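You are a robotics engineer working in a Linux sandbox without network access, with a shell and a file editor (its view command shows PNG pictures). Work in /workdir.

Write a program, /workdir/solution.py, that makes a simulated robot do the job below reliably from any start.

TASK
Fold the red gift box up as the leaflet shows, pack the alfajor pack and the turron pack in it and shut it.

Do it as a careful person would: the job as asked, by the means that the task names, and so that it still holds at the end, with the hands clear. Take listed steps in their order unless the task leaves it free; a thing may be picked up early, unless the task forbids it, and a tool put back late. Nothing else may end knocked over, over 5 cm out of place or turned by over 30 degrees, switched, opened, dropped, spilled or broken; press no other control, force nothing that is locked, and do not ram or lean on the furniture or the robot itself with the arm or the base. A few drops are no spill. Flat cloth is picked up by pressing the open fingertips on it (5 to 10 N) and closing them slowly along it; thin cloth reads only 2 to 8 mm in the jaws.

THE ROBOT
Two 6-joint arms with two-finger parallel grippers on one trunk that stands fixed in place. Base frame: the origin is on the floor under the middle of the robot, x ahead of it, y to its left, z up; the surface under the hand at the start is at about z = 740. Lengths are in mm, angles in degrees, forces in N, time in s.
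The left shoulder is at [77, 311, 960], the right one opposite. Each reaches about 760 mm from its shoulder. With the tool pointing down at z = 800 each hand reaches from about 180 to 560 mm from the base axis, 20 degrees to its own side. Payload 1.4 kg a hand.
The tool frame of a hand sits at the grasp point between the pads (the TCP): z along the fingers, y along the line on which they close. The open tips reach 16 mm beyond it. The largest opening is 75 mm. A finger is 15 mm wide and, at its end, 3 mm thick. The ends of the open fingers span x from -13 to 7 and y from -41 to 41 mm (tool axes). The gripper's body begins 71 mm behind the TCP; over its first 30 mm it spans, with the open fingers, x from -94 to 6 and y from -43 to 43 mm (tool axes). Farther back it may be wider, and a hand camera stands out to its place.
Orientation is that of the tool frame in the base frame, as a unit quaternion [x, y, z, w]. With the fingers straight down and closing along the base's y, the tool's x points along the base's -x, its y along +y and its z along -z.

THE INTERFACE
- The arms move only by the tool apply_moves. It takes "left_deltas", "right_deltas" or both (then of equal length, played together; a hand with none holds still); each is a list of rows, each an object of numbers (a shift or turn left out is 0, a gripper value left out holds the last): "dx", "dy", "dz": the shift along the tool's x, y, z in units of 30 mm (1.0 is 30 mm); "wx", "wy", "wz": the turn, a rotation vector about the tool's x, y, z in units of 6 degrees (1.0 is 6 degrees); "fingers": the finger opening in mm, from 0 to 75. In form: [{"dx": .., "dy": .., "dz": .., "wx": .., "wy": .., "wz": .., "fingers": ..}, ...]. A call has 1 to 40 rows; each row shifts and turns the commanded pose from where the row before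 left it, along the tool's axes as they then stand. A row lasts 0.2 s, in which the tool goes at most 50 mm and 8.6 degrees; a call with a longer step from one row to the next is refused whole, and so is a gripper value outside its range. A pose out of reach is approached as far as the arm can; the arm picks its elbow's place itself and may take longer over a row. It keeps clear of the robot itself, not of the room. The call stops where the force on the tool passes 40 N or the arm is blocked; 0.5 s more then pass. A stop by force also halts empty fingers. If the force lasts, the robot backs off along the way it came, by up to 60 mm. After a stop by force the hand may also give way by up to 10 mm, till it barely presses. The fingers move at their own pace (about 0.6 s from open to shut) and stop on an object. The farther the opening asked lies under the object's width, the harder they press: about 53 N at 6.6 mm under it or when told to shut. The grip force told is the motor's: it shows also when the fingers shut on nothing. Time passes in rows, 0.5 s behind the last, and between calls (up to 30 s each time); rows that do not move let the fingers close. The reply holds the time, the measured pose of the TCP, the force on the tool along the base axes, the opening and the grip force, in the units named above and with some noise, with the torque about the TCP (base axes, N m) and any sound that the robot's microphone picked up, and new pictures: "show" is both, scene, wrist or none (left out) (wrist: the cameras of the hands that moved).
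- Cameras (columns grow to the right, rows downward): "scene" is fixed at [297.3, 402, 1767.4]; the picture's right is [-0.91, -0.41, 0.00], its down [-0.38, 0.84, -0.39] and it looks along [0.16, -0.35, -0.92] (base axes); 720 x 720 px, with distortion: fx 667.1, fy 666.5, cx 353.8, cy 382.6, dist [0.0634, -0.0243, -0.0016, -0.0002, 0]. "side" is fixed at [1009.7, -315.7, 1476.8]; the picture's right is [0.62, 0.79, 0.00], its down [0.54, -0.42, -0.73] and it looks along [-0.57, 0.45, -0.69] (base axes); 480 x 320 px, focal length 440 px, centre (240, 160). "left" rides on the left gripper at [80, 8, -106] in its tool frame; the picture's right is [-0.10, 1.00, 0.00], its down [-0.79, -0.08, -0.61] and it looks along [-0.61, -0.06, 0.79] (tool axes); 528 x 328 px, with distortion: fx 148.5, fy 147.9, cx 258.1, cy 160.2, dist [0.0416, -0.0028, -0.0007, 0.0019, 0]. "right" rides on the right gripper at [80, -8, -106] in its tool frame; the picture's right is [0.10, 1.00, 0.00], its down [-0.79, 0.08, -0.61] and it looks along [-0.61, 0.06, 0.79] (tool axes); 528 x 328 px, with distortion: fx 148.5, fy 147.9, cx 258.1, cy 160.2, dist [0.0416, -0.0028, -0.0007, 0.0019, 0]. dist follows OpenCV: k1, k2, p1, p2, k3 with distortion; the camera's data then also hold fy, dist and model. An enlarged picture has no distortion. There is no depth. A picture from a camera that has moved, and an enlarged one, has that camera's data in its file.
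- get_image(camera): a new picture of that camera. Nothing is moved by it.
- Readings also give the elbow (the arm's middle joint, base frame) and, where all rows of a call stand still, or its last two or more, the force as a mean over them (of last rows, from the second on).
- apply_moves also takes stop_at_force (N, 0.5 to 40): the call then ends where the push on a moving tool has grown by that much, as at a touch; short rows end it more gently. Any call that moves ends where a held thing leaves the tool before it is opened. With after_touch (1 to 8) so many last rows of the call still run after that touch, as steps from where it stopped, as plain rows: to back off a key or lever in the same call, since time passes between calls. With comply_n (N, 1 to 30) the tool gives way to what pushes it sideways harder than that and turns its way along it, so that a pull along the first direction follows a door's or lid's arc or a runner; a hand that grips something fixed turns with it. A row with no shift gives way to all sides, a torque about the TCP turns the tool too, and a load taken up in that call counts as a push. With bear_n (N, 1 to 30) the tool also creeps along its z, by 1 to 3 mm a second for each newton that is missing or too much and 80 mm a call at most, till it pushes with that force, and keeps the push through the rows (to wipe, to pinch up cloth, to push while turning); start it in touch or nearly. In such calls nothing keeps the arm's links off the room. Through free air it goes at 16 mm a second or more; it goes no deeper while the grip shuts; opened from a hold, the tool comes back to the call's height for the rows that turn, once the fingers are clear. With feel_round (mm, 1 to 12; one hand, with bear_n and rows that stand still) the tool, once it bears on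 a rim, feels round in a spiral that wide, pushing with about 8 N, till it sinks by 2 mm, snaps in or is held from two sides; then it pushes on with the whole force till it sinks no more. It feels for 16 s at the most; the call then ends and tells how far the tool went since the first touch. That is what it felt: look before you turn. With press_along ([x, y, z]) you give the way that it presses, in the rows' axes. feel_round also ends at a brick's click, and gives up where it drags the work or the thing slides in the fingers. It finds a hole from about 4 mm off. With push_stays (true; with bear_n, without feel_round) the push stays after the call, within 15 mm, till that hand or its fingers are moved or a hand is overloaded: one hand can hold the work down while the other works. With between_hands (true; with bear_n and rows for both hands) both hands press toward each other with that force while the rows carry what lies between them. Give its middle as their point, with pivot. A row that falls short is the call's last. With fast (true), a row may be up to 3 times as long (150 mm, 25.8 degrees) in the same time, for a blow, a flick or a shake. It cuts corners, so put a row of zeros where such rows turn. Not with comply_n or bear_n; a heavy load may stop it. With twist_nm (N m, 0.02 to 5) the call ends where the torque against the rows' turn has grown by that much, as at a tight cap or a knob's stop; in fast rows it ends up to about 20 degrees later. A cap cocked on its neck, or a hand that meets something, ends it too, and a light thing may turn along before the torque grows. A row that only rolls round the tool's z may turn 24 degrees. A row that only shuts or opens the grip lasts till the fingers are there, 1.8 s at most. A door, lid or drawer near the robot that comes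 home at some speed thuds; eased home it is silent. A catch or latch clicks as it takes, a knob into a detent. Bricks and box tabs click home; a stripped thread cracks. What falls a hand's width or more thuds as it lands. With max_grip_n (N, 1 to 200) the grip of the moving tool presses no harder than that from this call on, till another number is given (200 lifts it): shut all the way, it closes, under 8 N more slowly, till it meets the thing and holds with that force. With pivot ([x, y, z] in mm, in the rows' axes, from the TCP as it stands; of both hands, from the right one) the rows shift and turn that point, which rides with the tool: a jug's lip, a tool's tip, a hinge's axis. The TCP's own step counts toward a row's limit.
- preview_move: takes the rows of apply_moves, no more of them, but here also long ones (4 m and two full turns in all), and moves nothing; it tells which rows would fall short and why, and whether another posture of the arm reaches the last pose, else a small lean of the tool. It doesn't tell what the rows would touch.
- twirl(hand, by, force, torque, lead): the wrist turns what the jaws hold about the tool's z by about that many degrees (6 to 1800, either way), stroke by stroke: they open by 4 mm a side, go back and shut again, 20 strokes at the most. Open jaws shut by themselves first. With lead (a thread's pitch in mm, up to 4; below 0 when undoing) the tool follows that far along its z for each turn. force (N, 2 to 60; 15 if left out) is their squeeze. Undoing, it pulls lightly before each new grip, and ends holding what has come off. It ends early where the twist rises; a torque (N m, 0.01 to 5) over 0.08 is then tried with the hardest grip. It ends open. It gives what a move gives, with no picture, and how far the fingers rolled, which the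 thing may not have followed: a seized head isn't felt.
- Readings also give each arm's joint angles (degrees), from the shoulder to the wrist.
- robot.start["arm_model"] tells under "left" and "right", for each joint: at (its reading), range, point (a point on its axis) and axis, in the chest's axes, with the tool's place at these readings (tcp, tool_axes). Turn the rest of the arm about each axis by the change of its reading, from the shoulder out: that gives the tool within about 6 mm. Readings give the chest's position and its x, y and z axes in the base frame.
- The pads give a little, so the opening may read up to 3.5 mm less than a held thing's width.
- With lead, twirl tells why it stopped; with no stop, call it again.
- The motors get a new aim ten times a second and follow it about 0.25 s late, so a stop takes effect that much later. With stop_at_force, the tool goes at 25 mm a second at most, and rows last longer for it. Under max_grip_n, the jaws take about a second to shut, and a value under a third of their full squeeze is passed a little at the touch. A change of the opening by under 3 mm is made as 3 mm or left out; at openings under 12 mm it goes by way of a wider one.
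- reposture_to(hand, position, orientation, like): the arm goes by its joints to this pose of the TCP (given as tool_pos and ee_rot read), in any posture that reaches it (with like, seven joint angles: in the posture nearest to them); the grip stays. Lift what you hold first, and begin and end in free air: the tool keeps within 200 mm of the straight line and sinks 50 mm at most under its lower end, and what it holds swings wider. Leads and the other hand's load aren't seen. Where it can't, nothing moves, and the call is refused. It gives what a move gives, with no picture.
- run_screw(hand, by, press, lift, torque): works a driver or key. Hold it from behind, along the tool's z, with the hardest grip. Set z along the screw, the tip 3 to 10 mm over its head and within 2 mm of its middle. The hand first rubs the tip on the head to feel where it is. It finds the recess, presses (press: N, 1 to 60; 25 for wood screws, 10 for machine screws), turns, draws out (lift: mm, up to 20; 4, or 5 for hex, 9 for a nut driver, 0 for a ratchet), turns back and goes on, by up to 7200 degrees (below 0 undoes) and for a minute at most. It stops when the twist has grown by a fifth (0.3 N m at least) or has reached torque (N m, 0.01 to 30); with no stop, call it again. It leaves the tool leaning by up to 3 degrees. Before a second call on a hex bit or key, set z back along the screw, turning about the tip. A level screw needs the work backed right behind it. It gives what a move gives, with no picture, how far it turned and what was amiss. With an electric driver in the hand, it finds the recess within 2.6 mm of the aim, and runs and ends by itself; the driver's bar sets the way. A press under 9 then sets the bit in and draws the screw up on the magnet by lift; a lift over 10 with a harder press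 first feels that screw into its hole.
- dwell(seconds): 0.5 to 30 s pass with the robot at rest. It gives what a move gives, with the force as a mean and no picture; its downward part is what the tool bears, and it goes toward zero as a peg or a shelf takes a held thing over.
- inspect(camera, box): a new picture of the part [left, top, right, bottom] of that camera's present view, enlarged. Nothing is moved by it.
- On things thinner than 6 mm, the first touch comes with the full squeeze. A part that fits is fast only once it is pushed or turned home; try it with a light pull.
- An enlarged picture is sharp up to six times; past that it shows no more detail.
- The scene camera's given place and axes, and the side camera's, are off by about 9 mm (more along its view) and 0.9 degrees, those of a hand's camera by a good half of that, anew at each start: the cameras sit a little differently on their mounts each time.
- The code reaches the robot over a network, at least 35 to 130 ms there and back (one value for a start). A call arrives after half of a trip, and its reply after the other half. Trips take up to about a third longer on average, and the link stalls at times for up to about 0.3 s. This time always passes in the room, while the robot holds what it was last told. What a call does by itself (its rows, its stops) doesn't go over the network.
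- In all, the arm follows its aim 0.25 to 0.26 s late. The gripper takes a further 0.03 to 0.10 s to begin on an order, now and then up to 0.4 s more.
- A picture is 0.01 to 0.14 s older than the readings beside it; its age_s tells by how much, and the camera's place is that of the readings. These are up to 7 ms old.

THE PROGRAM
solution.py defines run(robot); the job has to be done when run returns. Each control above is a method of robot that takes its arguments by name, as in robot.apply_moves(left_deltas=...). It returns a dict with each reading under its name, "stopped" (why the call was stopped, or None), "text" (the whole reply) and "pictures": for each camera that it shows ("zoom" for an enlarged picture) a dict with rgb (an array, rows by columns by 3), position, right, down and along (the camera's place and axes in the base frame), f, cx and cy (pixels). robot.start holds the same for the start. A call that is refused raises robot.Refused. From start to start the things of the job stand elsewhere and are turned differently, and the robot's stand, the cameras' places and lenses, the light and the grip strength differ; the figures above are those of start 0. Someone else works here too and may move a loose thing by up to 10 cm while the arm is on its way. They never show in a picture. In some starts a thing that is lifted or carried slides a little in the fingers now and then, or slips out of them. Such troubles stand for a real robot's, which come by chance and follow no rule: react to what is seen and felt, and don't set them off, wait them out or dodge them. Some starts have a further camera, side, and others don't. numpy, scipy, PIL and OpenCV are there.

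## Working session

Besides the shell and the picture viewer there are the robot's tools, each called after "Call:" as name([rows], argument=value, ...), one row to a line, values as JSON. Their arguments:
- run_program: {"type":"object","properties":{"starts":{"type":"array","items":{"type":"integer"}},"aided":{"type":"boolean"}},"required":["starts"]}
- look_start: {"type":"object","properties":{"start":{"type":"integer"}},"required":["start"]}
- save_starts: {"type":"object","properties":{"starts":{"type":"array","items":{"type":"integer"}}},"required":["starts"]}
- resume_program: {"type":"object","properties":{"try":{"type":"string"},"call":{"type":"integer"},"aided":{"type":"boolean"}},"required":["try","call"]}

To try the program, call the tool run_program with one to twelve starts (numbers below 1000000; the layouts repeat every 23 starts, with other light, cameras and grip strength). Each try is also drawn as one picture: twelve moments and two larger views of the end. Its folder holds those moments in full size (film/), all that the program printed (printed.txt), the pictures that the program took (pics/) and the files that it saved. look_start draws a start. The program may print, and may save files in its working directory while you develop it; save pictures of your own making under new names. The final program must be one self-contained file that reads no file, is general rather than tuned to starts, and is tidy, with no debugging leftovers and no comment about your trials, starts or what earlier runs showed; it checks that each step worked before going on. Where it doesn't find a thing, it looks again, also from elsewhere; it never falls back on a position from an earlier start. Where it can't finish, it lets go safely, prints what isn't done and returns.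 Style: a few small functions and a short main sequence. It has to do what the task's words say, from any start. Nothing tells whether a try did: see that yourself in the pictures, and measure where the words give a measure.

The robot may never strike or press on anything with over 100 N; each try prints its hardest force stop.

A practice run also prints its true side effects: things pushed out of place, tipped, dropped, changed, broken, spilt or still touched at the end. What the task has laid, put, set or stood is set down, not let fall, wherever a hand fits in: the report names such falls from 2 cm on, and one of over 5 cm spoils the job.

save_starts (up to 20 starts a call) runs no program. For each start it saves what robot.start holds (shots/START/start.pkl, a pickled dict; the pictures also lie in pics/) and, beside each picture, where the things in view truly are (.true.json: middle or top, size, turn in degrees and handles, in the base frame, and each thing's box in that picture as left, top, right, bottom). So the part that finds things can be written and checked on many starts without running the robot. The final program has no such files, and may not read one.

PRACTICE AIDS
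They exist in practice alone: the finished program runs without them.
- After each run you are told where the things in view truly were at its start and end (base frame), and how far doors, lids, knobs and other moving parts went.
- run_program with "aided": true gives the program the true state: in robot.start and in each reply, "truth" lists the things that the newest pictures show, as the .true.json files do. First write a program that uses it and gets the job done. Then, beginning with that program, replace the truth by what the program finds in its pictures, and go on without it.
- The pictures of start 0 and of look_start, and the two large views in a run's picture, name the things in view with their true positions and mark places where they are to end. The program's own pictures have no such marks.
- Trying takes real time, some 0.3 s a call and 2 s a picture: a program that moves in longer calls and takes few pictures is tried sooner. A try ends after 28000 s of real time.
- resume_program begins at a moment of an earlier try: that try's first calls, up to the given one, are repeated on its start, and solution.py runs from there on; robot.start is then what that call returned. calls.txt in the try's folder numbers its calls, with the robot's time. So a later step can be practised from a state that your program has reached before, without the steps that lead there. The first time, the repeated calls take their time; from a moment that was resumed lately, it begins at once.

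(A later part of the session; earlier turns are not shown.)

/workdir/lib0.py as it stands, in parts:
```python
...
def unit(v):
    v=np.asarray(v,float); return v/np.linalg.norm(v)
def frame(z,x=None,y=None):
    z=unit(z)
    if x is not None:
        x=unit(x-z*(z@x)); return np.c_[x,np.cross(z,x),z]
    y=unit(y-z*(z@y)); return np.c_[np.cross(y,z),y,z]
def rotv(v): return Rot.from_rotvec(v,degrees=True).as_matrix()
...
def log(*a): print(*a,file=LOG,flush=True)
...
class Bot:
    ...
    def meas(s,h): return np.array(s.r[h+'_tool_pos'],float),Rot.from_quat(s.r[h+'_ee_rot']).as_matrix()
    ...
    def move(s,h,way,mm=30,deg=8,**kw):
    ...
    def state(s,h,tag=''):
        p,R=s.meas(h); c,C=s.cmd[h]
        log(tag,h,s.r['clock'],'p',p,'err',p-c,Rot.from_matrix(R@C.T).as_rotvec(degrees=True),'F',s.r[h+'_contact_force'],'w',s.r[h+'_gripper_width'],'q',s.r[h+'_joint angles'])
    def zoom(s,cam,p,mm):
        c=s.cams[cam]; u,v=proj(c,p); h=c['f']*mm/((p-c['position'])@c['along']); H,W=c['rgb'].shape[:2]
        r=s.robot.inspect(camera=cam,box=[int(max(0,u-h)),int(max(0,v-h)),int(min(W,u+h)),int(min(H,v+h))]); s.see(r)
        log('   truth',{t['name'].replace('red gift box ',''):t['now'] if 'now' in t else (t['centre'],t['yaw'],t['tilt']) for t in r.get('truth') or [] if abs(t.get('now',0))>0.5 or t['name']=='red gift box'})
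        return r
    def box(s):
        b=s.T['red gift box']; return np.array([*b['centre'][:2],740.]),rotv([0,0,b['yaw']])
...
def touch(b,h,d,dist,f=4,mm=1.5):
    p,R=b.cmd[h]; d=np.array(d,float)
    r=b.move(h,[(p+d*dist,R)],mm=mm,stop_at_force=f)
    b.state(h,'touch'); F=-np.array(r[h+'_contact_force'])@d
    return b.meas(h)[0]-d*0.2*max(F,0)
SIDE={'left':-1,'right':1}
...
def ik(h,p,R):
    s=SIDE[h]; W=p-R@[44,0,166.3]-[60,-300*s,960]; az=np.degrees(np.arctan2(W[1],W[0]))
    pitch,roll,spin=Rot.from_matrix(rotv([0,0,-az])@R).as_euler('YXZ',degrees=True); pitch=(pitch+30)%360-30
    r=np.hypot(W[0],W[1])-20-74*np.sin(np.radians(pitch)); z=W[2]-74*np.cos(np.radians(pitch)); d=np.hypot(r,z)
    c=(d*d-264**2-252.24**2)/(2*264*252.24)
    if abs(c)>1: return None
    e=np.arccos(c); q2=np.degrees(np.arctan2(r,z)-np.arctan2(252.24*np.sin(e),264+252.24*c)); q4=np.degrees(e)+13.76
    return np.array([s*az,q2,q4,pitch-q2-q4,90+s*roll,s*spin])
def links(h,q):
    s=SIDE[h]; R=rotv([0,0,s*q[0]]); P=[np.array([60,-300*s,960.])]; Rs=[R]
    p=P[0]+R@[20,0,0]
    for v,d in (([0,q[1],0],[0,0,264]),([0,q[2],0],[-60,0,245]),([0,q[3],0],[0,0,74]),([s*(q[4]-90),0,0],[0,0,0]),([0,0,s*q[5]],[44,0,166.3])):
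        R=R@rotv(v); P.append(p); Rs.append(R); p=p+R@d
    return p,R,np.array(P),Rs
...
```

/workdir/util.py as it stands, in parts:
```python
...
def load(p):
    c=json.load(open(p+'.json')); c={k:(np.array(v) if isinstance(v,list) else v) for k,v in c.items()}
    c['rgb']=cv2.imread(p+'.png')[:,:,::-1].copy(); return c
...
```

View /workdir/runs/014_start0/film.png

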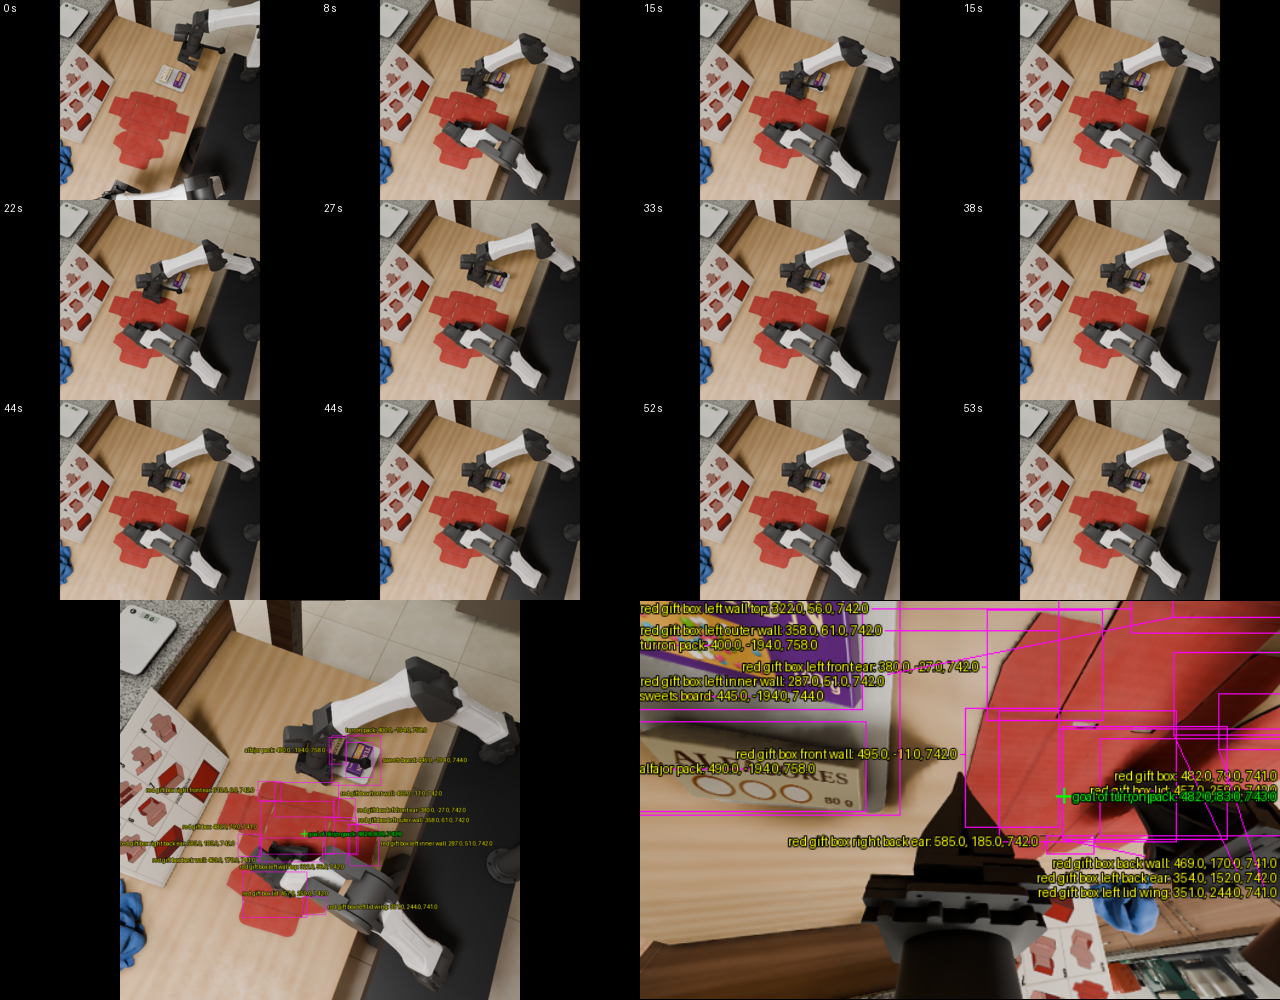

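```bash
cd /workdir && cat t.py && cat runs/013_start0/solution.py | sed -n '/^def run/,$p' && python3 -c "
import pickle
d=pickle.load(open('runs/013_start0/prev.pkl','rb'))
for x in d[:14]: print(x[0],x[4][:300].replace('\n',' | '))
"
```

```text
import pickle
exec(open('lib0.py').read().replace("open('log.txt','w')","None").replace("open('rec.jsonl','w')","None"))
s=pickle.load(open('shots/5/start.pkl','rb'))
for h in SIDE:
    p=np.array(s[h+'_tool_pos']); R=Rot.from_quat(s[h+'_ee_rot']).as_matrix(); q=ik(h,p,R); print(q,s[h+'_joint angles'],links(h,q)[0]-p)
o=np.array([480,84,740.]); B=rotv([0,0,8]); X,Y,Z=B.T
for lean in (0,.2,.4):
  Rl=frame(-Z+Y*.14+X*lean,y=-Y)
  for r,z in ((143,0),(60,60),(20,20)): print(lean,ik('right',o-Y*r-X*40+Z*z-Rl@[1,15,16],Rl))
def run(robot):
    b=Bot(robot); o,B=b.box(); X,Y,Z=B.T
    def tcp(tip,R,pt=(1,0,16)): return o+B@np.array(tip,float)-R@np.array(pt,float)
    n,h,L,side=(-Y,59,66,-40*X)
    Rl=frame(-Z+Y*.14+X*.1,y=-Y); w=30; pt=np.array((1,w/2,16))
    A,H=('right','left')
    def at(r,z): return o+n*r+side+Z*z-Rl@pt
    def st(tag=''): b.state(A,tag)
    b.move(A,[(at(h+L+18,120),Rl,w),(at(h+L+18,25),Rl)],mm=45)
    Rh=frame(-Z-Y*.9+X*.2,x=-X)
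    b.move(H,[(tcp([-40,48,120],Rh),Rh,0),(tcp([-40,48,30],Rh),Rh)],mm=45)
    p=touch(b,A,-Z,50,mm=2); dz=p[2]-at(0,0)[2]
    ph=touch(b,H,-Z,40,mm=2.5)
    b.move(H,[(ph-Z*12,Rh)]); b.state(H)
    b.move(A,[(p-Z*1,Rl)])
    for x in (20,26,32,38,44):
        b.move(A,[(p-Z*1-n*x,Rl)],mm=4); st()
        if np.array(b.r[A+'_contact_force'])@n>4: break
    p=b.meas(A)[0]; dr=(p-at(h+L,0))@n; log('dz',dz,'dr',dr)
    def look(): b.zoom('side',o+n*h,150)
    way=[(at(h+dr+Lc*np.cos(a),dz-1+Lc*np.sin(a)),Rl) for a in np.radians(np.arange(0,61,5)) for Lc in [L-10]]
    b.move(A,way[:7],mm=10); st(); look()
    b.move(A,way[7:],mm=10); st(); look()
    b.move(A,[(way[-1][0]+Z*30,Rl),(at(h+L+30,L+30),Rl,0)]); look()
    robot.dwell(seconds=3); look()
    for a,hh,ex in ((90,45,0),(120,40,0),(150,25,5)):
        b.move(A,[(at(h+L+30,dz+8),Rl),(at(h+40,dz+8),Rl),(at(h+20,dz+hh),Rl)] if a==90 else [(at(h+40,dz+hh),Rl)],mm=20)
        b.move(A,[(at(h+dr-8-ex+hh/np.tan(np.radians(a)),dz+hh),Rl)],mm=10); st(a); look()
        b.move(A,[(at(h+80,dz+hh),Rl)],mm=20); look()
    robot.dwell(seconds=8); look()
    b.move(H,[(ph+Z*100,Rh),(np.array([300,400,950.]),frame(-Z,y=np.array([0,1,0.])))],mm=45)
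    b.move(A,[(at(h+80,150),Rl),(np.array([300,-400,950.]),frame(-Z,y=np.array([0,1,0.])))],mm=45)
    rng=np.random.default_rng(1)
    def row(a,c):
        d=a[1].T@(c[0]-a[0])/30; t=Rot.from_matrix(a[1].T@c[1]).as_rotvec(degrees=True)/6
        return dict(zip(('dx','dy','dz','wx','wy','wz'),map(float,[*d,*t])))
    out=[]
    while len(out)<160:
        W={}
        for hd,s in SIDE.items():
            R=rotv([*(rng.uniform(-45,45,2)+[25*s,-15]),0])@rotv([0,0,rng.uniform(-90,90)+s*35])@np.diag([-1,1,-1.])
            W[hd]=(np.array([rng.uniform(330,520),-s*rng.uniform(0,80),rng.uniform(760,860)]),R)
        mv=('left','right')[len(out)%2]; s=SIDE[mv]; ot=('right','left')[len(out)%2]
        W0=(W[mv][0]+[0,-s*260,0],W[mv][1]); W1=(W[mv][0]+[0,s*90,0],W[mv][1])
        if min(margin(ot,*W[ot]),margin(mv,*W0),margin(mv,*W1),margin(mv,*W[mv]))<3: continue
        r=robot.preview_move(**{mv+'_deltas':[row(b.meas(mv),W0),row(W0,W1)],ot+'_deltas':[row(b.meas(ot),W[ot]),{}]})
        out.append((mv,W0,W1,W[ot],r['text']))
    pickle.dump(out,open('prev.pkl','wb'))
left left hand would fall short: row 2 (row 2: the arm would meet the other arm; short by 14.0 mm and 0.0 degrees; another posture of the arm reaches the last pose)
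right right hand would fall short: row 1, 2 (row 1: joint 6 at its end (1 is at the shoulder); short by 185.0 mm and 144.0 degrees; another posture of the arm reaches the last pose)
left every row is in reach
right right hand would fall short: row 2 (row 2: the arm would meet the other arm; short by 69.0 mm and 0.0 degrees; another posture of the arm reaches the last pose)
left every row is in reach
right right hand would fall short: row 2 (row 2: the arm would meet the other arm; short by 130.0 mm and 0.0 degrees; another posture of the arm reaches the last pose)
left left hand would fall short: row 2 (row 2: the arm would meet the other arm; short by 47.0 mm and 0.0 degrees; another posture of the arm reaches the last pose)
right every row is in reach
left every row is in reach
right every row is in reach
left left hand would fall short: row 2 (row 2: the arm would meet the other arm; short by 33.0 mm and 0.0 degrees; another posture of the arm reaches the last pose)
right right hand would fall short: row 2 (row 2: the arm would meet the other arm; short by 80.0 mm and 0.0 degrees; another posture of the arm reaches the last pose)
left left hand would fall short: row 2 (row 2: the arm would meet the other arm; short by 142.0 mm and 0.0 degrees; another posture of the arm reaches the last pose)
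right every row is in reach
```

```bash
cd /workdir && cat runs/012_start41/solution.py | sed -n '/^def run/,$p'; cut -c1-230 runs/012_start41/log.txt; cat util.py montage.py
```

```text
def run(robot):
    V={802:0,758:1,756:2}[int(robot.start['pictures']['scene']['f'])]
    b=Bot(robot); o,B=b.box(); X,Y,Z=B.T
    def tcp(tip,R,pt=(1,0,16)): return o+B@np.array(tip,float)-R@np.array(pt,float)
    n,h,L,side=(-X,93,137,0*X)
    t=np.radians(8)
    Rl=frame(-Z*np.cos(t)-n*np.sin(t),y=n); w=30; pt=np.array((1,w/2,16))
    H,A=('right','left')
    def at(r,z): return o+n*r+side+Z*z-Rl@pt
    def st(tag=''): b.state(A,tag); b.state(H,'      ')
    b.move(A,[(at(h+L+18,120),Rl,w),(at(h+L+18,25),Rl)],mm=45)
    d=unit([1,1,0])
    Rh=frame(-Z*np.cos(.6)+d*np.sin(.6),x=-d)
    b.move(H,[(tcp([60,0,120],Rh),Rh,0),(tcp([60,0,30],Rh),Rh)],mm=45)
    p=touch(b,A,-Z,50,mm=2); dz=p[2]-at(0,0)[2]
    ph=touch(b,H,-Z,40,mm=2.5)
    if V==0:
        b.r=b.robot.apply_moves(right_deltas=[{}]*5,bear_n=15,push_stays=True,press_along=list(Rh.T@-Z)); log(b.r['text'][-300:])
    else: b.move(H,[(ph-Z*12-d*4,Rh)])
    st('hold')
    b.move(A,[(p-Z*1,Rl)])
    if V==0: b.move(A,[(p-Z*1-n*45,Rl)],mm=2,stop_at_force=5); st('edge')
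    else:
        b.move(A,[(p-Z*1-n*20,Rl)],mm=4); st()
        b.move(A,[(p-Z*1-n*28,Rl)],mm=4); st()
    p=b.meas(A)[0]; dr=(p-at(h+L,0))@n; log('dz',dz,'dr',dr)
    def look(): b.zoom('scene',o+n*h,150)
    way=[(at(h+dr+Lc*np.cos(a),dz-1+Lc*np.sin(a)),Rl) for a in np.radians(np.arange(0,61,5)) for Lc in [L*np.cos(a*.5)-9]]
    b.move(A,way[:1],mm=3); st()
    b.move(A,way[1:7],mm=10); st(); look()
    b.move(A,way[7:],mm=10); st(); look()
    b.move(A,[(way[-1][0]+Z*30,Rl),(at(h+L+30,L+30),Rl,0)]); look()
    robot.dwell(seconds=3); look()
    for a in (90,125):
        hh=45 if a<100 else 35
        b.move(A,[(at(h+L+30,dz+12),Rl),(at(h+40,dz+12),Rl),(at(h+20,dz+hh),Rl)] if a==90 else [(at(h+40,dz+hh),Rl)],mm=20)
        b.move(A,[(at(h+dr-8+hh/np.tan(np.radians(a)),dz+hh),Rl)],mm=10); st(a); look()
        b.move(A,[(at(h+80,dz+hh),Rl)],mm=20); look()
    robot.dwell(seconds=5); look()
    for dd in ([0,-400,0],[0,-300,-100],[-300,0,0],[0,0,-400]):
        p,R=b.cmd[A]; v=R.T@dd/30
        log(b.robot.preview_move(left_deltas=[dict(dx=v[0]/10,dy=v[1]/10,dz=v[2]/10)]*10)['text'])
STOP left stopped in row 15 (left hand): the force on the tool changed by as much as was asked; the commanded pose now lies on the row's line, as far along as the tool got
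touch left 9.6 p [425.6 342.1 758.2] err [0. 0. 0.] [0. 0. 0.] F [1.6, 1.4, 2.3] w 29.5 q [-9.8, 45.6, 0.0, 94.1, 40.7, 82.1, -2.5]
STOP right stopped in row 9 (right hand): the force on the tool changed by as much as was asked; the commanded pose now lies on the row's line, as far along as the tool got
touch right 12.0 p [456.2  43.5 771. ] err [0. 0. 0.] [0. 0. 0.] F [-0.9, -1.2, 1.1] w 0.0 q [40.4, 48.1, 0.0, 90.0, 7.6, 87.2, -3.8]
hold left 12.7 p [425.6 342.2 758.3] err [0.  0.1 0.1] [ 0.  -0.1  0.1] F [0.8, -0.3, -0.2] w 29.5 q [-9.8, 45.6, 0.0, 94.1, 40.7, 82.1, -2.5]
       right 12.7 p [455.5  42.4 768.3] err [2.1 1.7 9.1] [ 0.6 -0.5  0. ] F [-4.1, -3.6, 17.6] w 0.0 q [40.3, 47.9, 0.0, 91.5, 5.5, 87.3, -3.8]
 left 15.2 p [427.5 324.5 758. ] err [-0.5  2.3  0.3] [ 0.6  0.2 -0.1] F [-1.3, -0.1, -0.4] w 29.5 q [-7.1, 45.4, 0.0, 94.3, 40.3, 82.7, -0.2]
       right 15.2 p [455.4  42.4 768.2] err [2.  1.7 9. ] [ 0.6 -0.5  0. ] F [-4.0, -3.2, 16.4] w 0.0 q [40.3, 47.9, 0.0, 91.6, 5.4, 87.3, -3.8]
 left 16.2 p [428.2 319.2 757.9] err [-0.8  4.9  0.2] [ 1.3  0.2 -0.3] F [-0.1, 1.5, 0.3] w 29.6 q [-6.1, 45.4, 0.0, 94.4, 40.1, 83.4, 0.7]
       right 16.2 p [455.4  42.4 768.2] err [2.  1.7 9. ] [ 0.6 -0.5  0. ] F [-4.1, -2.6, 15.9] w 0.0 q [40.4, 47.9, 0.0, 91.6, 5.4, 87.3, -3.8]
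dz 0.7281143857339885 dr -3.4883568026910283
 left 17.1 p [428.4 318.5 757.8] err [-2.6  8.   0.1] [ 2.1  0.5 -0.2] F [-1.6, 4.1, -0.1] w 29.8 q [-5.6, 45.6, 0.0, 94.0, 40.5, 84.1, 1.0]
       right 17.1 p [455.5  42.4 768.2] err [2.1 1.7 9. ] [ 0.6 -0.5  0. ] F [-3.8, -2.6, 15.2] w 0.0 q [40.3, 47.9, 0.0, 91.6, 5.4, 87.3, -3.8]
 left 20.1 p [431.5 299.4 818.3] err [-2.1 10.  -1. ] [ 2.8  0.5 -0.5] F [1.6, 3.2, 0.6] w 29.9 q [-2.6, 39.0, 0.0, 89.9, 50.9, 84.9, 3.9]
       right 20.1 p [455.5  42.4 768.2] err [2.1 1.7 9. ] [ 0.6 -0.7  0.1] F [-4.2, -3.2, 15.6] w 0.0 q [40.4, 47.9, 0.0, 91.6, 5.4, 87.3, -3.8]
   truth {'red gift box': ([455.0, 107.0, 741.0], -83.0, 0), 'left inner wall': 14.1, 'left wall top': 15.0, 'left outer wall': 13.2}
 left 23.1 p [440.7 239.4 853.1] err [0.8 1.6 0.5] [ 0.3 -0.3  0. ] F [1.9, 0.4, -0.3] w 29.5 q [4.5, 37.3, 0.0, 84.5, 56.4, 82.5, 11.7]
       right 23.1 p [455.6  42.5 768.2] err [2.2 1.8 9. ] [ 0.6 -0.7  0.1] F [-3.8, -2.7, 15.2] w 0.0 q [40.3, 47.9, 0.0, 91.6, 5.3, 87.3, -3.8]
   truth {'red gift box': ([455.0, 107.0, 741.0], -83.0, 0), 'left wall top': 4.5, 'left inner wall': -1.6}
   truth {'red gift box': ([455.0, 107.0, 741.0], -83.0, 0), 'left inner wall': -1.6, 'left wall top': 4.5}
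   truth {'red gift box': ([455.0, 107.0, 741.0], -83.0, 0), 'left inner wall': -1.6, 'left wall top': 4.6}
90 left 34.0 p [446.8 173.5 803.5] err [-0.8 -2.  -0.2] [-0.1 -0.3  0. ] F [-0.1, 1.2, -0.2] w 0.0 q [12.9, 44.5, 0.0, 84.1, 48.4, 82.4, 20.0]
       right 34.0 p [455.8  42.6 768.3] err [2.4 1.9 9.1] [ 0.7 -0.8  0. ] F [-4.2, -2.8, 13.6] w 0.0 q [40.3, 47.9, 0.0, 91.6, 5.2, 87.3, -3.8]
   truth {'red gift box': ([455.0, 107.0, 741.0], -83.0, 0), 'left wall top': 4.6, 'left inner wall': -1.6}
   truth {'red gift box': ([455.0, 107.0, 741.0], -83.0, 0), 'left wall top': 4.6, 'left inner wall': -1.6}
125 left 39.0 p [452.3 151.  793.3] err [ 1.7 -0.2 -0.4] [-0.2 -0.4  0. ] F [0.5, 0.5, -0.7] w 0.0 q [15.5, 47.6, 0.0, 81.0, 47.8, 82.5, 22.7]
       right 39.0 p [456.   42.7 768.3] err [2.6 2.  9.1] [ 0.7 -0.8  0. ] F [-3.4, -2.5, 14.7] w 0.0 q [40.3, 47.9, 0.0, 91.6, 5.1, 87.3, -3.8]
   truth {'red gift box': ([455.0, 107.0, 741.0], -83.0, 0), 'left wall top': 4.6, 'left inner wall': -1.6}
   truth {'red gift box': ([455.0, 107.0, 741.0], -83.0, 0), 'left wall top': 4.6, 'left inner wall': -1.6}
   truth {'red gift box': ([456.0, 108.0, 741.0], -83.0, 0), 'left wall top': 4.6, 'left inner wall': -1.6}
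left hand would fall short: row 5, 6, 7, 8, 9, 10 (row 5: the arm would meet the other arm; short by 7.0 mm and 0.0 degrees; no clear posture reaches the last pose from here)
left hand would fall short: row 6, 7, 8, 9, 10 (row 6: the arm would meet the other arm; short by 5.0 mm and 0.0 degrees; no clear posture reaches the last pose from here)
left hand would fall short: row 8, 9, 10 (row 8: the arm would meet the robot's body; short by 9.0 mm and 0.0 degrees; no clear posture reaches the last pose from here)
left hand would fall short: row 10 (row 10: joint 2 at its end (1 is at the shoulder); short by 11.0 mm and 0.0 degrees; no clear posture reaches the last pose from here; it does with the tool turned by [2.0, -15.0, 2.0] degrees a
import json, numpy as np, cv2
def load(p):
    c=json.load(open(p+'.json')); c={k:(np.array(v) if isinstance(v,list) else v) for k,v in c.items()}
    c['rgb']=cv2.imread(p+'.png')[:,:,::-1].copy(); return c
def proj(c,P):
    d=np.asarray(P,float)-c['position']; z=d@c['along']; x=d@c['right']/z; y=d@c['down']/z
    if 'dist' in c:
        k1,k2,p1,p2,k3=c['dist']; r2=x*x+y*y; s=1+k1*r2+k2*r2*r2+k3*r2**3
        x,y=x*s+2*p1*x*y+p2*(r2+2*x*x), y*s+p1*(r2+2*y*y)+2*p2*x*y
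    return np.stack([c['cx']+c['f']*x,c['cy']+c.get('fy',c['f'])*y],-1)
def rect(c,o,yaw,x0,x1,y0,y1,s,z=743):
    X,Y=np.meshgrid(np.arange(x0,x1,1/s),np.arange(y1,y0,-1/s)); a=np.radians(yaw)
    P=np.stack([o[0]+X*np.cos(a)-Y*np.sin(a),o[1]+X*np.sin(a)+Y*np.cos(a),X*0+z],-1)
    uv=proj(c,P).astype(np.float32)
    return cv2.remap(c['rgb'],uv[...,0],uv[...,1],cv2.INTER_CUBIC)
import sys, cv2, numpy as np
def montage(files, out, cols, w=None, labels=None):
    ims=[cv2.imread(f) if isinstance(f,str) else f for f in files]
    if w: ims=[cv2.resize(i,(w,int(i.shape[0]*w/i.shape[1])),interpolation=cv2.INTER_AREA if w<i.shape[1] else cv2.INTER_CUBIC) for i in ims]
    H=max(i.shape[0] for i in ims); W=max(i.shape[1] for i in ims)
    rows=(len(ims)+cols-1)//cols
    M=np.zeros((rows*H,cols*W,3),np.uint8)
    for k,i in enumerate(ims):
        i=i.copy()
        if labels: cv2.putText(i,str(labels[k]),(4,16),0,0.5,(0,255,255),1)
        M[k//cols*H:k//cols*H+i.shape[0],k%cols*W:k%cols*W+i.shape[1]]=i
    cv2.imwrite(out,M)
if __name__=='__main__':
    out,cols,w=sys.argv[1],int(sys.argv[2]),int(sys.argv[3])
    montage(sys.argv[4:],out,cols,w,[f.split('/')[-1][:-4] for f in sys.argv[4:]])
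```

```bash
cd /workdir && cat > fitclear.py <<'EOF'
import pickle,re
exec(open('lib0.py').read().replace("open('log.txt','w')","None").replace("open('rec.jsonl','w')","None"))
d=pickle.load(open('runs/013_start0/prev.pkl','rb'))
def seg(a,b,n): return np.linspace(a,b,n)
def parts(h,p,R):
    q=ik(h,p,R); _,_,P,Rs=links(h,q); T=lambda L:p+np.array(L,float)@R.T
    s=SIDE[h]
    return dict(upper=seg(P[1],P[2],12),fore=seg(P[2]+Rs[3]@[-60,0,40],P[3],12),wrist=seg(P[3],P[4],5),
      motor=T(seg([-44,0,-145],[-44,0,-90],4)),plate=T([[x,y,z] for x in(-95,-44,7) for y in(-47,0,47) for z in (-60,-86)]),
      fing=T([[x,y,z] for x,z in((7,16),(-5,16),(7,-20),(-30,-12),(-50,-35),(7,-50),(-95,-50)) for y in (-2,2)]),cam=T(seg([0,-8*s,-124],[88,-8*s,-120],6)))
rows=[]
for mv,W0,W1,Wo,t in d:
    ot='left' if mv=='right' else 'right'
    if 'row 1' in t: continue
    m=re.search(r'meet the other arm; short by ([\d.]+)',t)
    if m: sh=float(m.group(1)); hit=1
    elif 'every row' in t: sh=0; hit=0
    else: continue
    u=unit(W1[0]-W0[0]); p=W1[0]-u*sh
    A=parts(mv,p,W1[1]); B=parts(ot,*Wo)
    D={(a,b):np.linalg.norm(A[a][:,None]-B[b][None],axis=2).min() for a in A for b in B}
    rows.append((hit,sh,D,mv,p,W1[1],Wo))
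pickle.dump(rows,open('clear_rows.pkl','wb'))
names=list(A)
from scipy.optimize import least_squares
def gap(r,D): return min(v-r[names.index(a)]-r[names.index(b)] for (a,b),v in D.items())
def res(r): return np.array([gap(r,D) if hit else min(0,gap(r,D)) for hit,sh,D,*_ in rows])
best=None
for k in range(12):
    r0=np.array([45,45,45,40,10,10,25.])+np.random.uniform(-10,20,7)
    s=least_squares(res,r0,loss='soft_l1',f_scale=5)
    if best is None or s.cost<best.cost: best=s
print(dict(zip(names,best.x.round(1))),len(rows),sum(r[0] for r in rows))
e=res(best.x); print(np.sort(e[[r[0]==1 for r in rows]]).round()); print(np.sort(e[[r[0]==0 for r in rows]]).round()[:10])
from collections import Counter
print(Counter(tuple(sorted(min(D,key=lambda k:D[k]-best.x[names.index(k[0])]-best.x[names.index(k[1])]))) for hit,sh,D,*_ in rows if hit))
EOF
python3 fitclear.py
```

```text
{'upper': np.float64(63.5), 'fore': np.float64(6.4), 'wrist': np.float64(66.6), 'motor': np.float64(-22.9), 'plate': np.float64(-22.2), 'fing': np.float64(-26.3), 'cam': np.float64(-7.0)} 139 65
[-25. -14. -14. -12. -10. -10. -10.  -8.  -8.  -7.  -7.  -7.  -6.  -6.  -6.  -6.  -5.  -5.  -5.  -5.  -3.  -3.  -2.  -2.  -2.  -2.  -1.  -1.  -1.   0.   0.   0.   1.   1.   2.   2.   2.   2.   2.
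   3.   3.   3.   3.   3.   4.   4.   4.   4.   5.   6.   6.   7.   7.   9.   9.  10.  12.  16.  17.  22.  22.  27.  36.  42.  52.]
[-35. -30.  -3.  -2.  -1.  -1.   0.   0.   0.   0.]
Counter({('wrist', 'wrist'): 38, ('plate', 'wrist'): 21, ('cam', 'wrist'): 2, ('fing', 'wrist'): 2, ('upper', 'wrist'): 2})
```

```bash
cd /workdir && cat > fitclear2.py <<'EOF'
import pickle,re
exec(open('lib0.py').read().replace("open('log.txt','w')","None").replace("open('rec.jsonl','w')","None"))
rows=pickle.load(open('clear_rows.pkl','rb'))
from scipy.optimize import least_squares
D=[]
for hit,sh,_,mv,p,R,Wo in rows:
    ot='left' if mv=='right' else 'right'
    a=links(mv,ik(mv,p,R)); b=links(ot,ik(ot,*Wo)); D.append((hit,sh,a,b))
t=np.linspace(0,1,9)[:,None]
def balls(x,a):
    p,R,P,Rs=a
    segs=[(P[1],P[2],x[0]),(P[2]+Rs[3]@[x[1],0,0],P[3]+Rs[3]@[x[2],0,x[3]],x[4]),(P[3],P[4]+Rs[4]@[0,0,x[5]],x[6]),(P[4]+R@[x[7],0,x[8]],P[4]+R@[x[9],0,x[10]],x[11])]
    return np.concatenate([u+(v-u)*t for u,v,r in segs]),np.repeat([s[2] for s in segs],9)
def gap(x,a,b,arg=False):
    A,ra=balls(x,a); B,rb=balls(x,b); G=np.linalg.norm(A[:,None]-B[None],axis=2)-ra[:,None]-rb[None]
    return np.unravel_index(G.argmin(),G.shape) if arg else G.min()
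def res(x): return np.array([gap(x,a,b) if hit else min(0,gap(x,a,b)) for hit,sh,a,b in D])
best=None; x0=np.array([55,0,0,0,55,0,60,0,0,0,80,50.])
for k in range(14):
    s=least_squares(lambda x:np.r_[res(x),(x-x0)*.02],x0+np.random.uniform(-20,20,12),loss='soft_l1',f_scale=3,max_nfev=40)
    if best is None or s.cost<best.cost: best=s; print(s.cost,s.x)
e=res(best.x); print(np.sort(e[[r[0]==1 for r in rows]]).round()); print(np.sort(e[[r[0]==0 for r in rows]]).round()[:10])
for (hit,sh,a,b),ee in zip(D,e):
    if hit: print(int(sh),round(ee),[(i//9,i%9) for i in map(int,gap(best.x,a,b,True))],round(np.linalg.norm(a[0]-b[0])),end=' | ')
EOF
python3 fitclear2.py
```

```text
1875.7221922993074 [ 53.6 -43.9  22.   13.8  57.3  -1.   28.4  -1.5  21.1  22.5 -30.   62.4]
1809.227364685746 [ 62.4 -23.6  13.4 -33.6   6.5  -0.7  67.6 -21.8  95.3  51.1   1.7  12.2]
1763.0944208260155 [ 63.2 -59.3 -66.3  95.4   5.2  -1.4  66.9  21.2   7.1 -11.4  65.8  31.9]
1650.7223195563486 [ 34.4 -83.5 -46.1  70.2  44.   16.2  49.8 -42.6 -24.3  17.6  60.3  48.6]
1063.7671274470622 [ 55.   -9.  -77.9  81.9  28.8  56.1  39.1  79.   26.7  -2.3 109.3  13.2]
[-11. -10. -10.  -8.  -7.  -7.  -7.  -7.  -5.  -4.  -3.  -3.  -3.  -3.  -3.  -3.  -2.  -2.  -2.  -2.  -1.  -1.  -1.  -1.  -1.  -1.  -1.  -0.  -0.  -0.  -0.  -0.   0.   0.   0.   0.   1.   1.   1.
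   2.   2.   2.   2.   3.   4.   6.   6.   6.   6.   7.   8.   9.  10.  10.  10.  11.  11.  12.  13.  19.  21.  22.  24.  30.  34.]
[-19. -15. -14. -13.  -6.  -6.  -1.  -0.   0.   0.]
14 -10 [(1, 3), (1, 8)] 72 | 69 -4 [(1, 8), (1, 8)] 44 | 130 -7 [(2, 4), (1, 8)] 135 | 47 0 [(1, 3), (1, 8)] 29 | 33 -1 [(3, 7), (3, 1)] 89 | 80 3 [(2, 8), (3, 8)] 64 | 142 0 [(1, 8), (1, 7)] 123 | 173 -2 [(1, 8), (1, 8)] 148 | 111 2 [(1, 8), (1, 7)] 130 | 67 -3 [(1, 8), (2, 5)] 90 | 144 -7 [(1, 8), (2, 3)] 146 | 282 9 [(2, 4), (1, 8)] 263 | 60 6 [(2, 8), (3, 0)] 54 | 30 -1 [(2, 8), (3, 8)] 56 | 8 -10 [(1, 8), (1, 7)] 198 | 165 21 [(1, 8), (2, 8)] 173 | 6 -3 [(2, 8), (2, 8)] 70 | 56 -5 [(1, 8), (1, 7)] 106 | 67 1 [(2, 8), (3, 8)] 100 | 6 0 [(2, 8), (3, 8)] 79 | 12 -3 [(1, 8), (1, 7)] 75 | 16 -2 [(2, 8), (3, 8)] 52 | 137 -2 [(2, 7), (1, 8)] 216 | 64 -2 [(2, 5), (1, 8)] 102 | 5 6 [(2, 0), (1, 8)] 86 | 79 10 [(3, 1), (3, 8)] 93 | 143 2 [(1, 8), (1, 8)] 211 | 133 10 [(2, 0), (1, 8)] 134 | 115 10 [(1, 8), (1, 8)] 81 | 30 0 [(1, 8), (1, 8)] 63 | 66 -3 [(3, 0), (1, 8)] 59 | 49 6 [(1, 8), (1, 8)] 167 | 133 22 [(1, 8), (2, 8)] 132 | 22 0 [(3, 0), (2, 8)] 100 | 97 0 [(1, 8), (3, 0)] 111 | 15 0 [(2, 8), (3, 8)] 43 | 31 -7 [(1, 8), (2, 8)] 79 | 9 24 [(1, 8), (2, 8)] 76 | 53 0 [(2, 8), (3, 8)] 105 | 177 -1 [(1, 8), (1, 8)] 112 | 164 2 [(1, 8), (2, 2)] 154 | 174 -1 [(1, 7), (1, 8)] 114 | 89 0 [(1, 8), (1, 8)] 63 | 201 2 [(1, 8), (1, 8)] 195 | 134 34 [(1, 8), (2, 8)] 179 | 114 -11 [(1, 7), (1, 3)] 65 | 99 6 [(1, 8), (1, 4)] 173 | 19 -1 [(1, 8), (1, 8)] 50 | 28 -1 [(1, 8), (2, 4)] 39 | 15 8 [(2, 8), (3, 8)] 77 | 177 30 [(2, 0), (1, 8)] 179 | 12 1 [(2, 2), (1, 8)] 86 | 8 -7 [(2, 8), (2, 8)] 97 | 35 -3 [(1, 8), (1, 8)] 25 | 124 19 [(2, 8), (1, 8)] 191 | 151 -1 [(1, 8), (2, 4)] 165 | 75 7 [(1, 8), (2, 2)] 131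 | 14 1 [(1, 2), (1, 7)] 73 | 88 -3 [(1, 8), (2, 5)] 174 | 153 11 [(2, 7), (1, 8)] 143 | 22 4 [(1, 8), (1, 8)] 62 | 3 -8 [(2, 6), (1, 8)] 100 | 42 11 [(2, 0), (1, 8)] 79 | 135 13 [(2, 0), (1, 8)] 167 | 134 12 [(1, 8), (1, 8)] 161 | 
```

```bash
cd /workdir
cat >> lib0.py <<'EOF'
def wristgap(L,Rr):
    t=np.linspace(0,1,6)[:,None]; A=[]
    for h,w in (('left',L),('right',Rr)):
        P=links(h,ik(h,w[0],w[1]))[2]; A.append(P[3]+(P[4]-P[3])*t)
    return np.linalg.norm(A[0][:,None]-A[1][None],axis=2).min()
EOF
cat > exp.py <<'EOF'
def geo(V,o,B):
    X,Y,Z=B.T; w=30
    if V==1: n,h,L,side,s=(-X,93,137,0*X,-Y); hold=[50,0]
    else: n,h,L,side,s=(-Y,59,66,-28*X,-X); hold=[30,25]
    a,bb,yw={0:(.45,.45,.25),1:(.45,.15,.25),2:(.45,.45,-.2)}[V]
    Rl=frame(-Z-a*n-bb*s,x=s-yw*n)
    pt=np.array((7,np.sign(Rl[:,1]@n)*w/2,16))
    d=unit([.4,1,0]); Rh=frame(-Z*np.cos(.7)+d*np.sin(.7),x=-d)
    at=lambda r,z: o+n*r+side+Z*z-Rl@pt
    hp=lambda z: o+B@[*hold,z]-Rh@[7,0,16]
    return n,h,L,w,Rl,Rh,at,hp
def run(robot):
    V={802:0,758:1,756:2}[int(robot.start['pictures']['scene']['f'])]
    b=Bot(robot); o,B=b.box(); X,Y,Z=B.T
    n,h,L,w,Rl,Rh,at,hp=geo(V,o,B)
    H,A=('right','left')
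    def st(tag=''): b.state(A,tag)
    b.move(A,[(at(h+L+18,120),Rl,w),(at(h+L+18,25),Rl)],mm=45)
    b.move(H,[(hp(120),Rh,0),(hp(30),Rh)],mm=45)
    p=touch(b,A,-Z,50,mm=2); dz=p[2]-at(0,0)[2]
    ph=touch(b,H,-Z,40,mm=2.5)
    b.move(H,[(ph-Z*13,Rh)]); b.state(H)
    b.move(A,[(p,Rl)])
    for x in (16,22,28,34,40,46):
        b.move(A,[(p-Z*.5-n*x,Rl)],mm=4); st()
        if (b.meas(A)[0]-b.cmd[A][0])@n>8: break
    p=b.meas(A)[0]; dr=(p-at(h+L,0))@n; log('dz',dz,'dr',dr)
    def look(): b.zoom('scene',o+n*h,150)
    if V==1: way=[(at(h+dr+Lc*np.cos(a),dz+Lc*np.sin(a)),Rl) for a in np.radians(np.arange(5,61,5)) for Lc in [L*np.cos(a*.5)-9]]
    else: way=[(at(h+dr+L*np.cos(a)-9*np.cos(a),dz+L*np.sin(a)-3*np.sin(a)),Rl) for a in np.radians(np.arange(6,73,6))]
    for k in range(0,12,3): b.move(A,way[k:k+3],mm=12); st(k); look()
    b.move(A,[(way[-1][0]+Z*30,Rl),(at(h+L+30,L+30),Rl,0)]); look()
    for a,hh in ((60,25),(90,45),(120,40),(150,25)):
        b.move(A,[(at(h+L+20,dz+8),Rl),(at(h+L+20,dz+1),Rl),(at(h+L-20,dz+1),Rl),(at(h+30,dz+8),Rl)] if a==60 else [(at(h+40,dz+hh),Rl)],mm=20)
        b.move(A,[(at(h+dr-3+hh/np.tan(np.radians(a)),dz+hh),Rl)],mm=10); st(a); look()
        b.move(A,[(at(h+80,dz+(hh if a>60 else 5)),Rl)],mm=20); look()
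    robot.dwell(seconds=8); look()
EOF
cat > t.py <<'EOF'
exec(open('lib0.py').read().replace("open('log.txt','w')","None").replace("open('rec.jsonl','w')","None")); exec(open('exp.py').read())
o=np.array([455,107,740.]); B=rotv([0,0,-83])
for V in range(3):
    n,h,L,w,Rl,Rh,at,hp=geo(V,o,B)
    print(V,Rl.T,ik('right',hp(0),Rh),ik('right',hp(120),Rh))
    for r,z in ((h+L+18,120),(h+L+30,0),(h,65),(h-45,25)): print(ik('left',at(r,z),Rl),wristgap((at(r,z),Rl),(hp(0),Rh)))
EOF
python3 t.py
```

```text
0 [[ 0.2  0.9 -0.2]
 [ 0.9 -0.1  0.5]
 [ 0.4 -0.3 -0.8]] [ 37.9  57.   78.3   8.7  71.1 -24. ] [ 37.9  45.9  69.7  28.4  71.1 -24. ]
[ 44.8  -7.5 141.2  14.   93.7 -57.4] 246.00641187199207
[ 47.1  18.5 153.5 -24.2  94.9 -55.5] 253.7248941058
[ 32.2  13.7 134.2  -0.2  86.9 -68. ] 188.90341363971808
[ 27.4  26.8 127.4  -6.2  84.3 -72.1] 166.73283517004202
1 [[-0.9 -0.4 -0. ]
 [-0.3  0.8 -0.4]
 [ 0.2 -0.4 -0.9]] [ 37.4  51.   90.4   2.7  70.7 -24.5] [ 37.4  38.4  82.6  23.1  70.7 -24.5]
[-18.7  32.2  89.4  55.3  64.8   3.4] 461.5809264381209
[-20.4  45.5  97.2  34.9  64.7   1.6] 457.48744375196367
[ 3.4 34.4 99.9 32.9 67.9 27.4] 300.39077571171265
[ 9.5 40.7 99.9 24.2 69.4 33.8] 250.82590727078144
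2 [[-0.1  0.9 -0.4]
 [ 0.9  0.3  0.3]
 [ 0.4 -0.3 -0.8]] [ 37.9  57.   78.3   8.7  71.1 -24. ] [ 37.9  45.9  69.7  28.4  71.1 -24. ]
[ 40.3  -6.2 138.3  15.5  91.2 -36.4] 238.20924148345821
[ 42.3  17.6 151.4 -21.3  92.3 -34.7] 241.3183599234759
[ 29.   14.9 130.4   2.6  85.2 -45.9] 185.97570503423344
[ 24.7  27.9 123.2  -2.8  82.9 -49.6] 165.35109505381558
```

```bash
cd /workdir && cat lib0.py exp.py > solution.py
```

```text
(no output)
```

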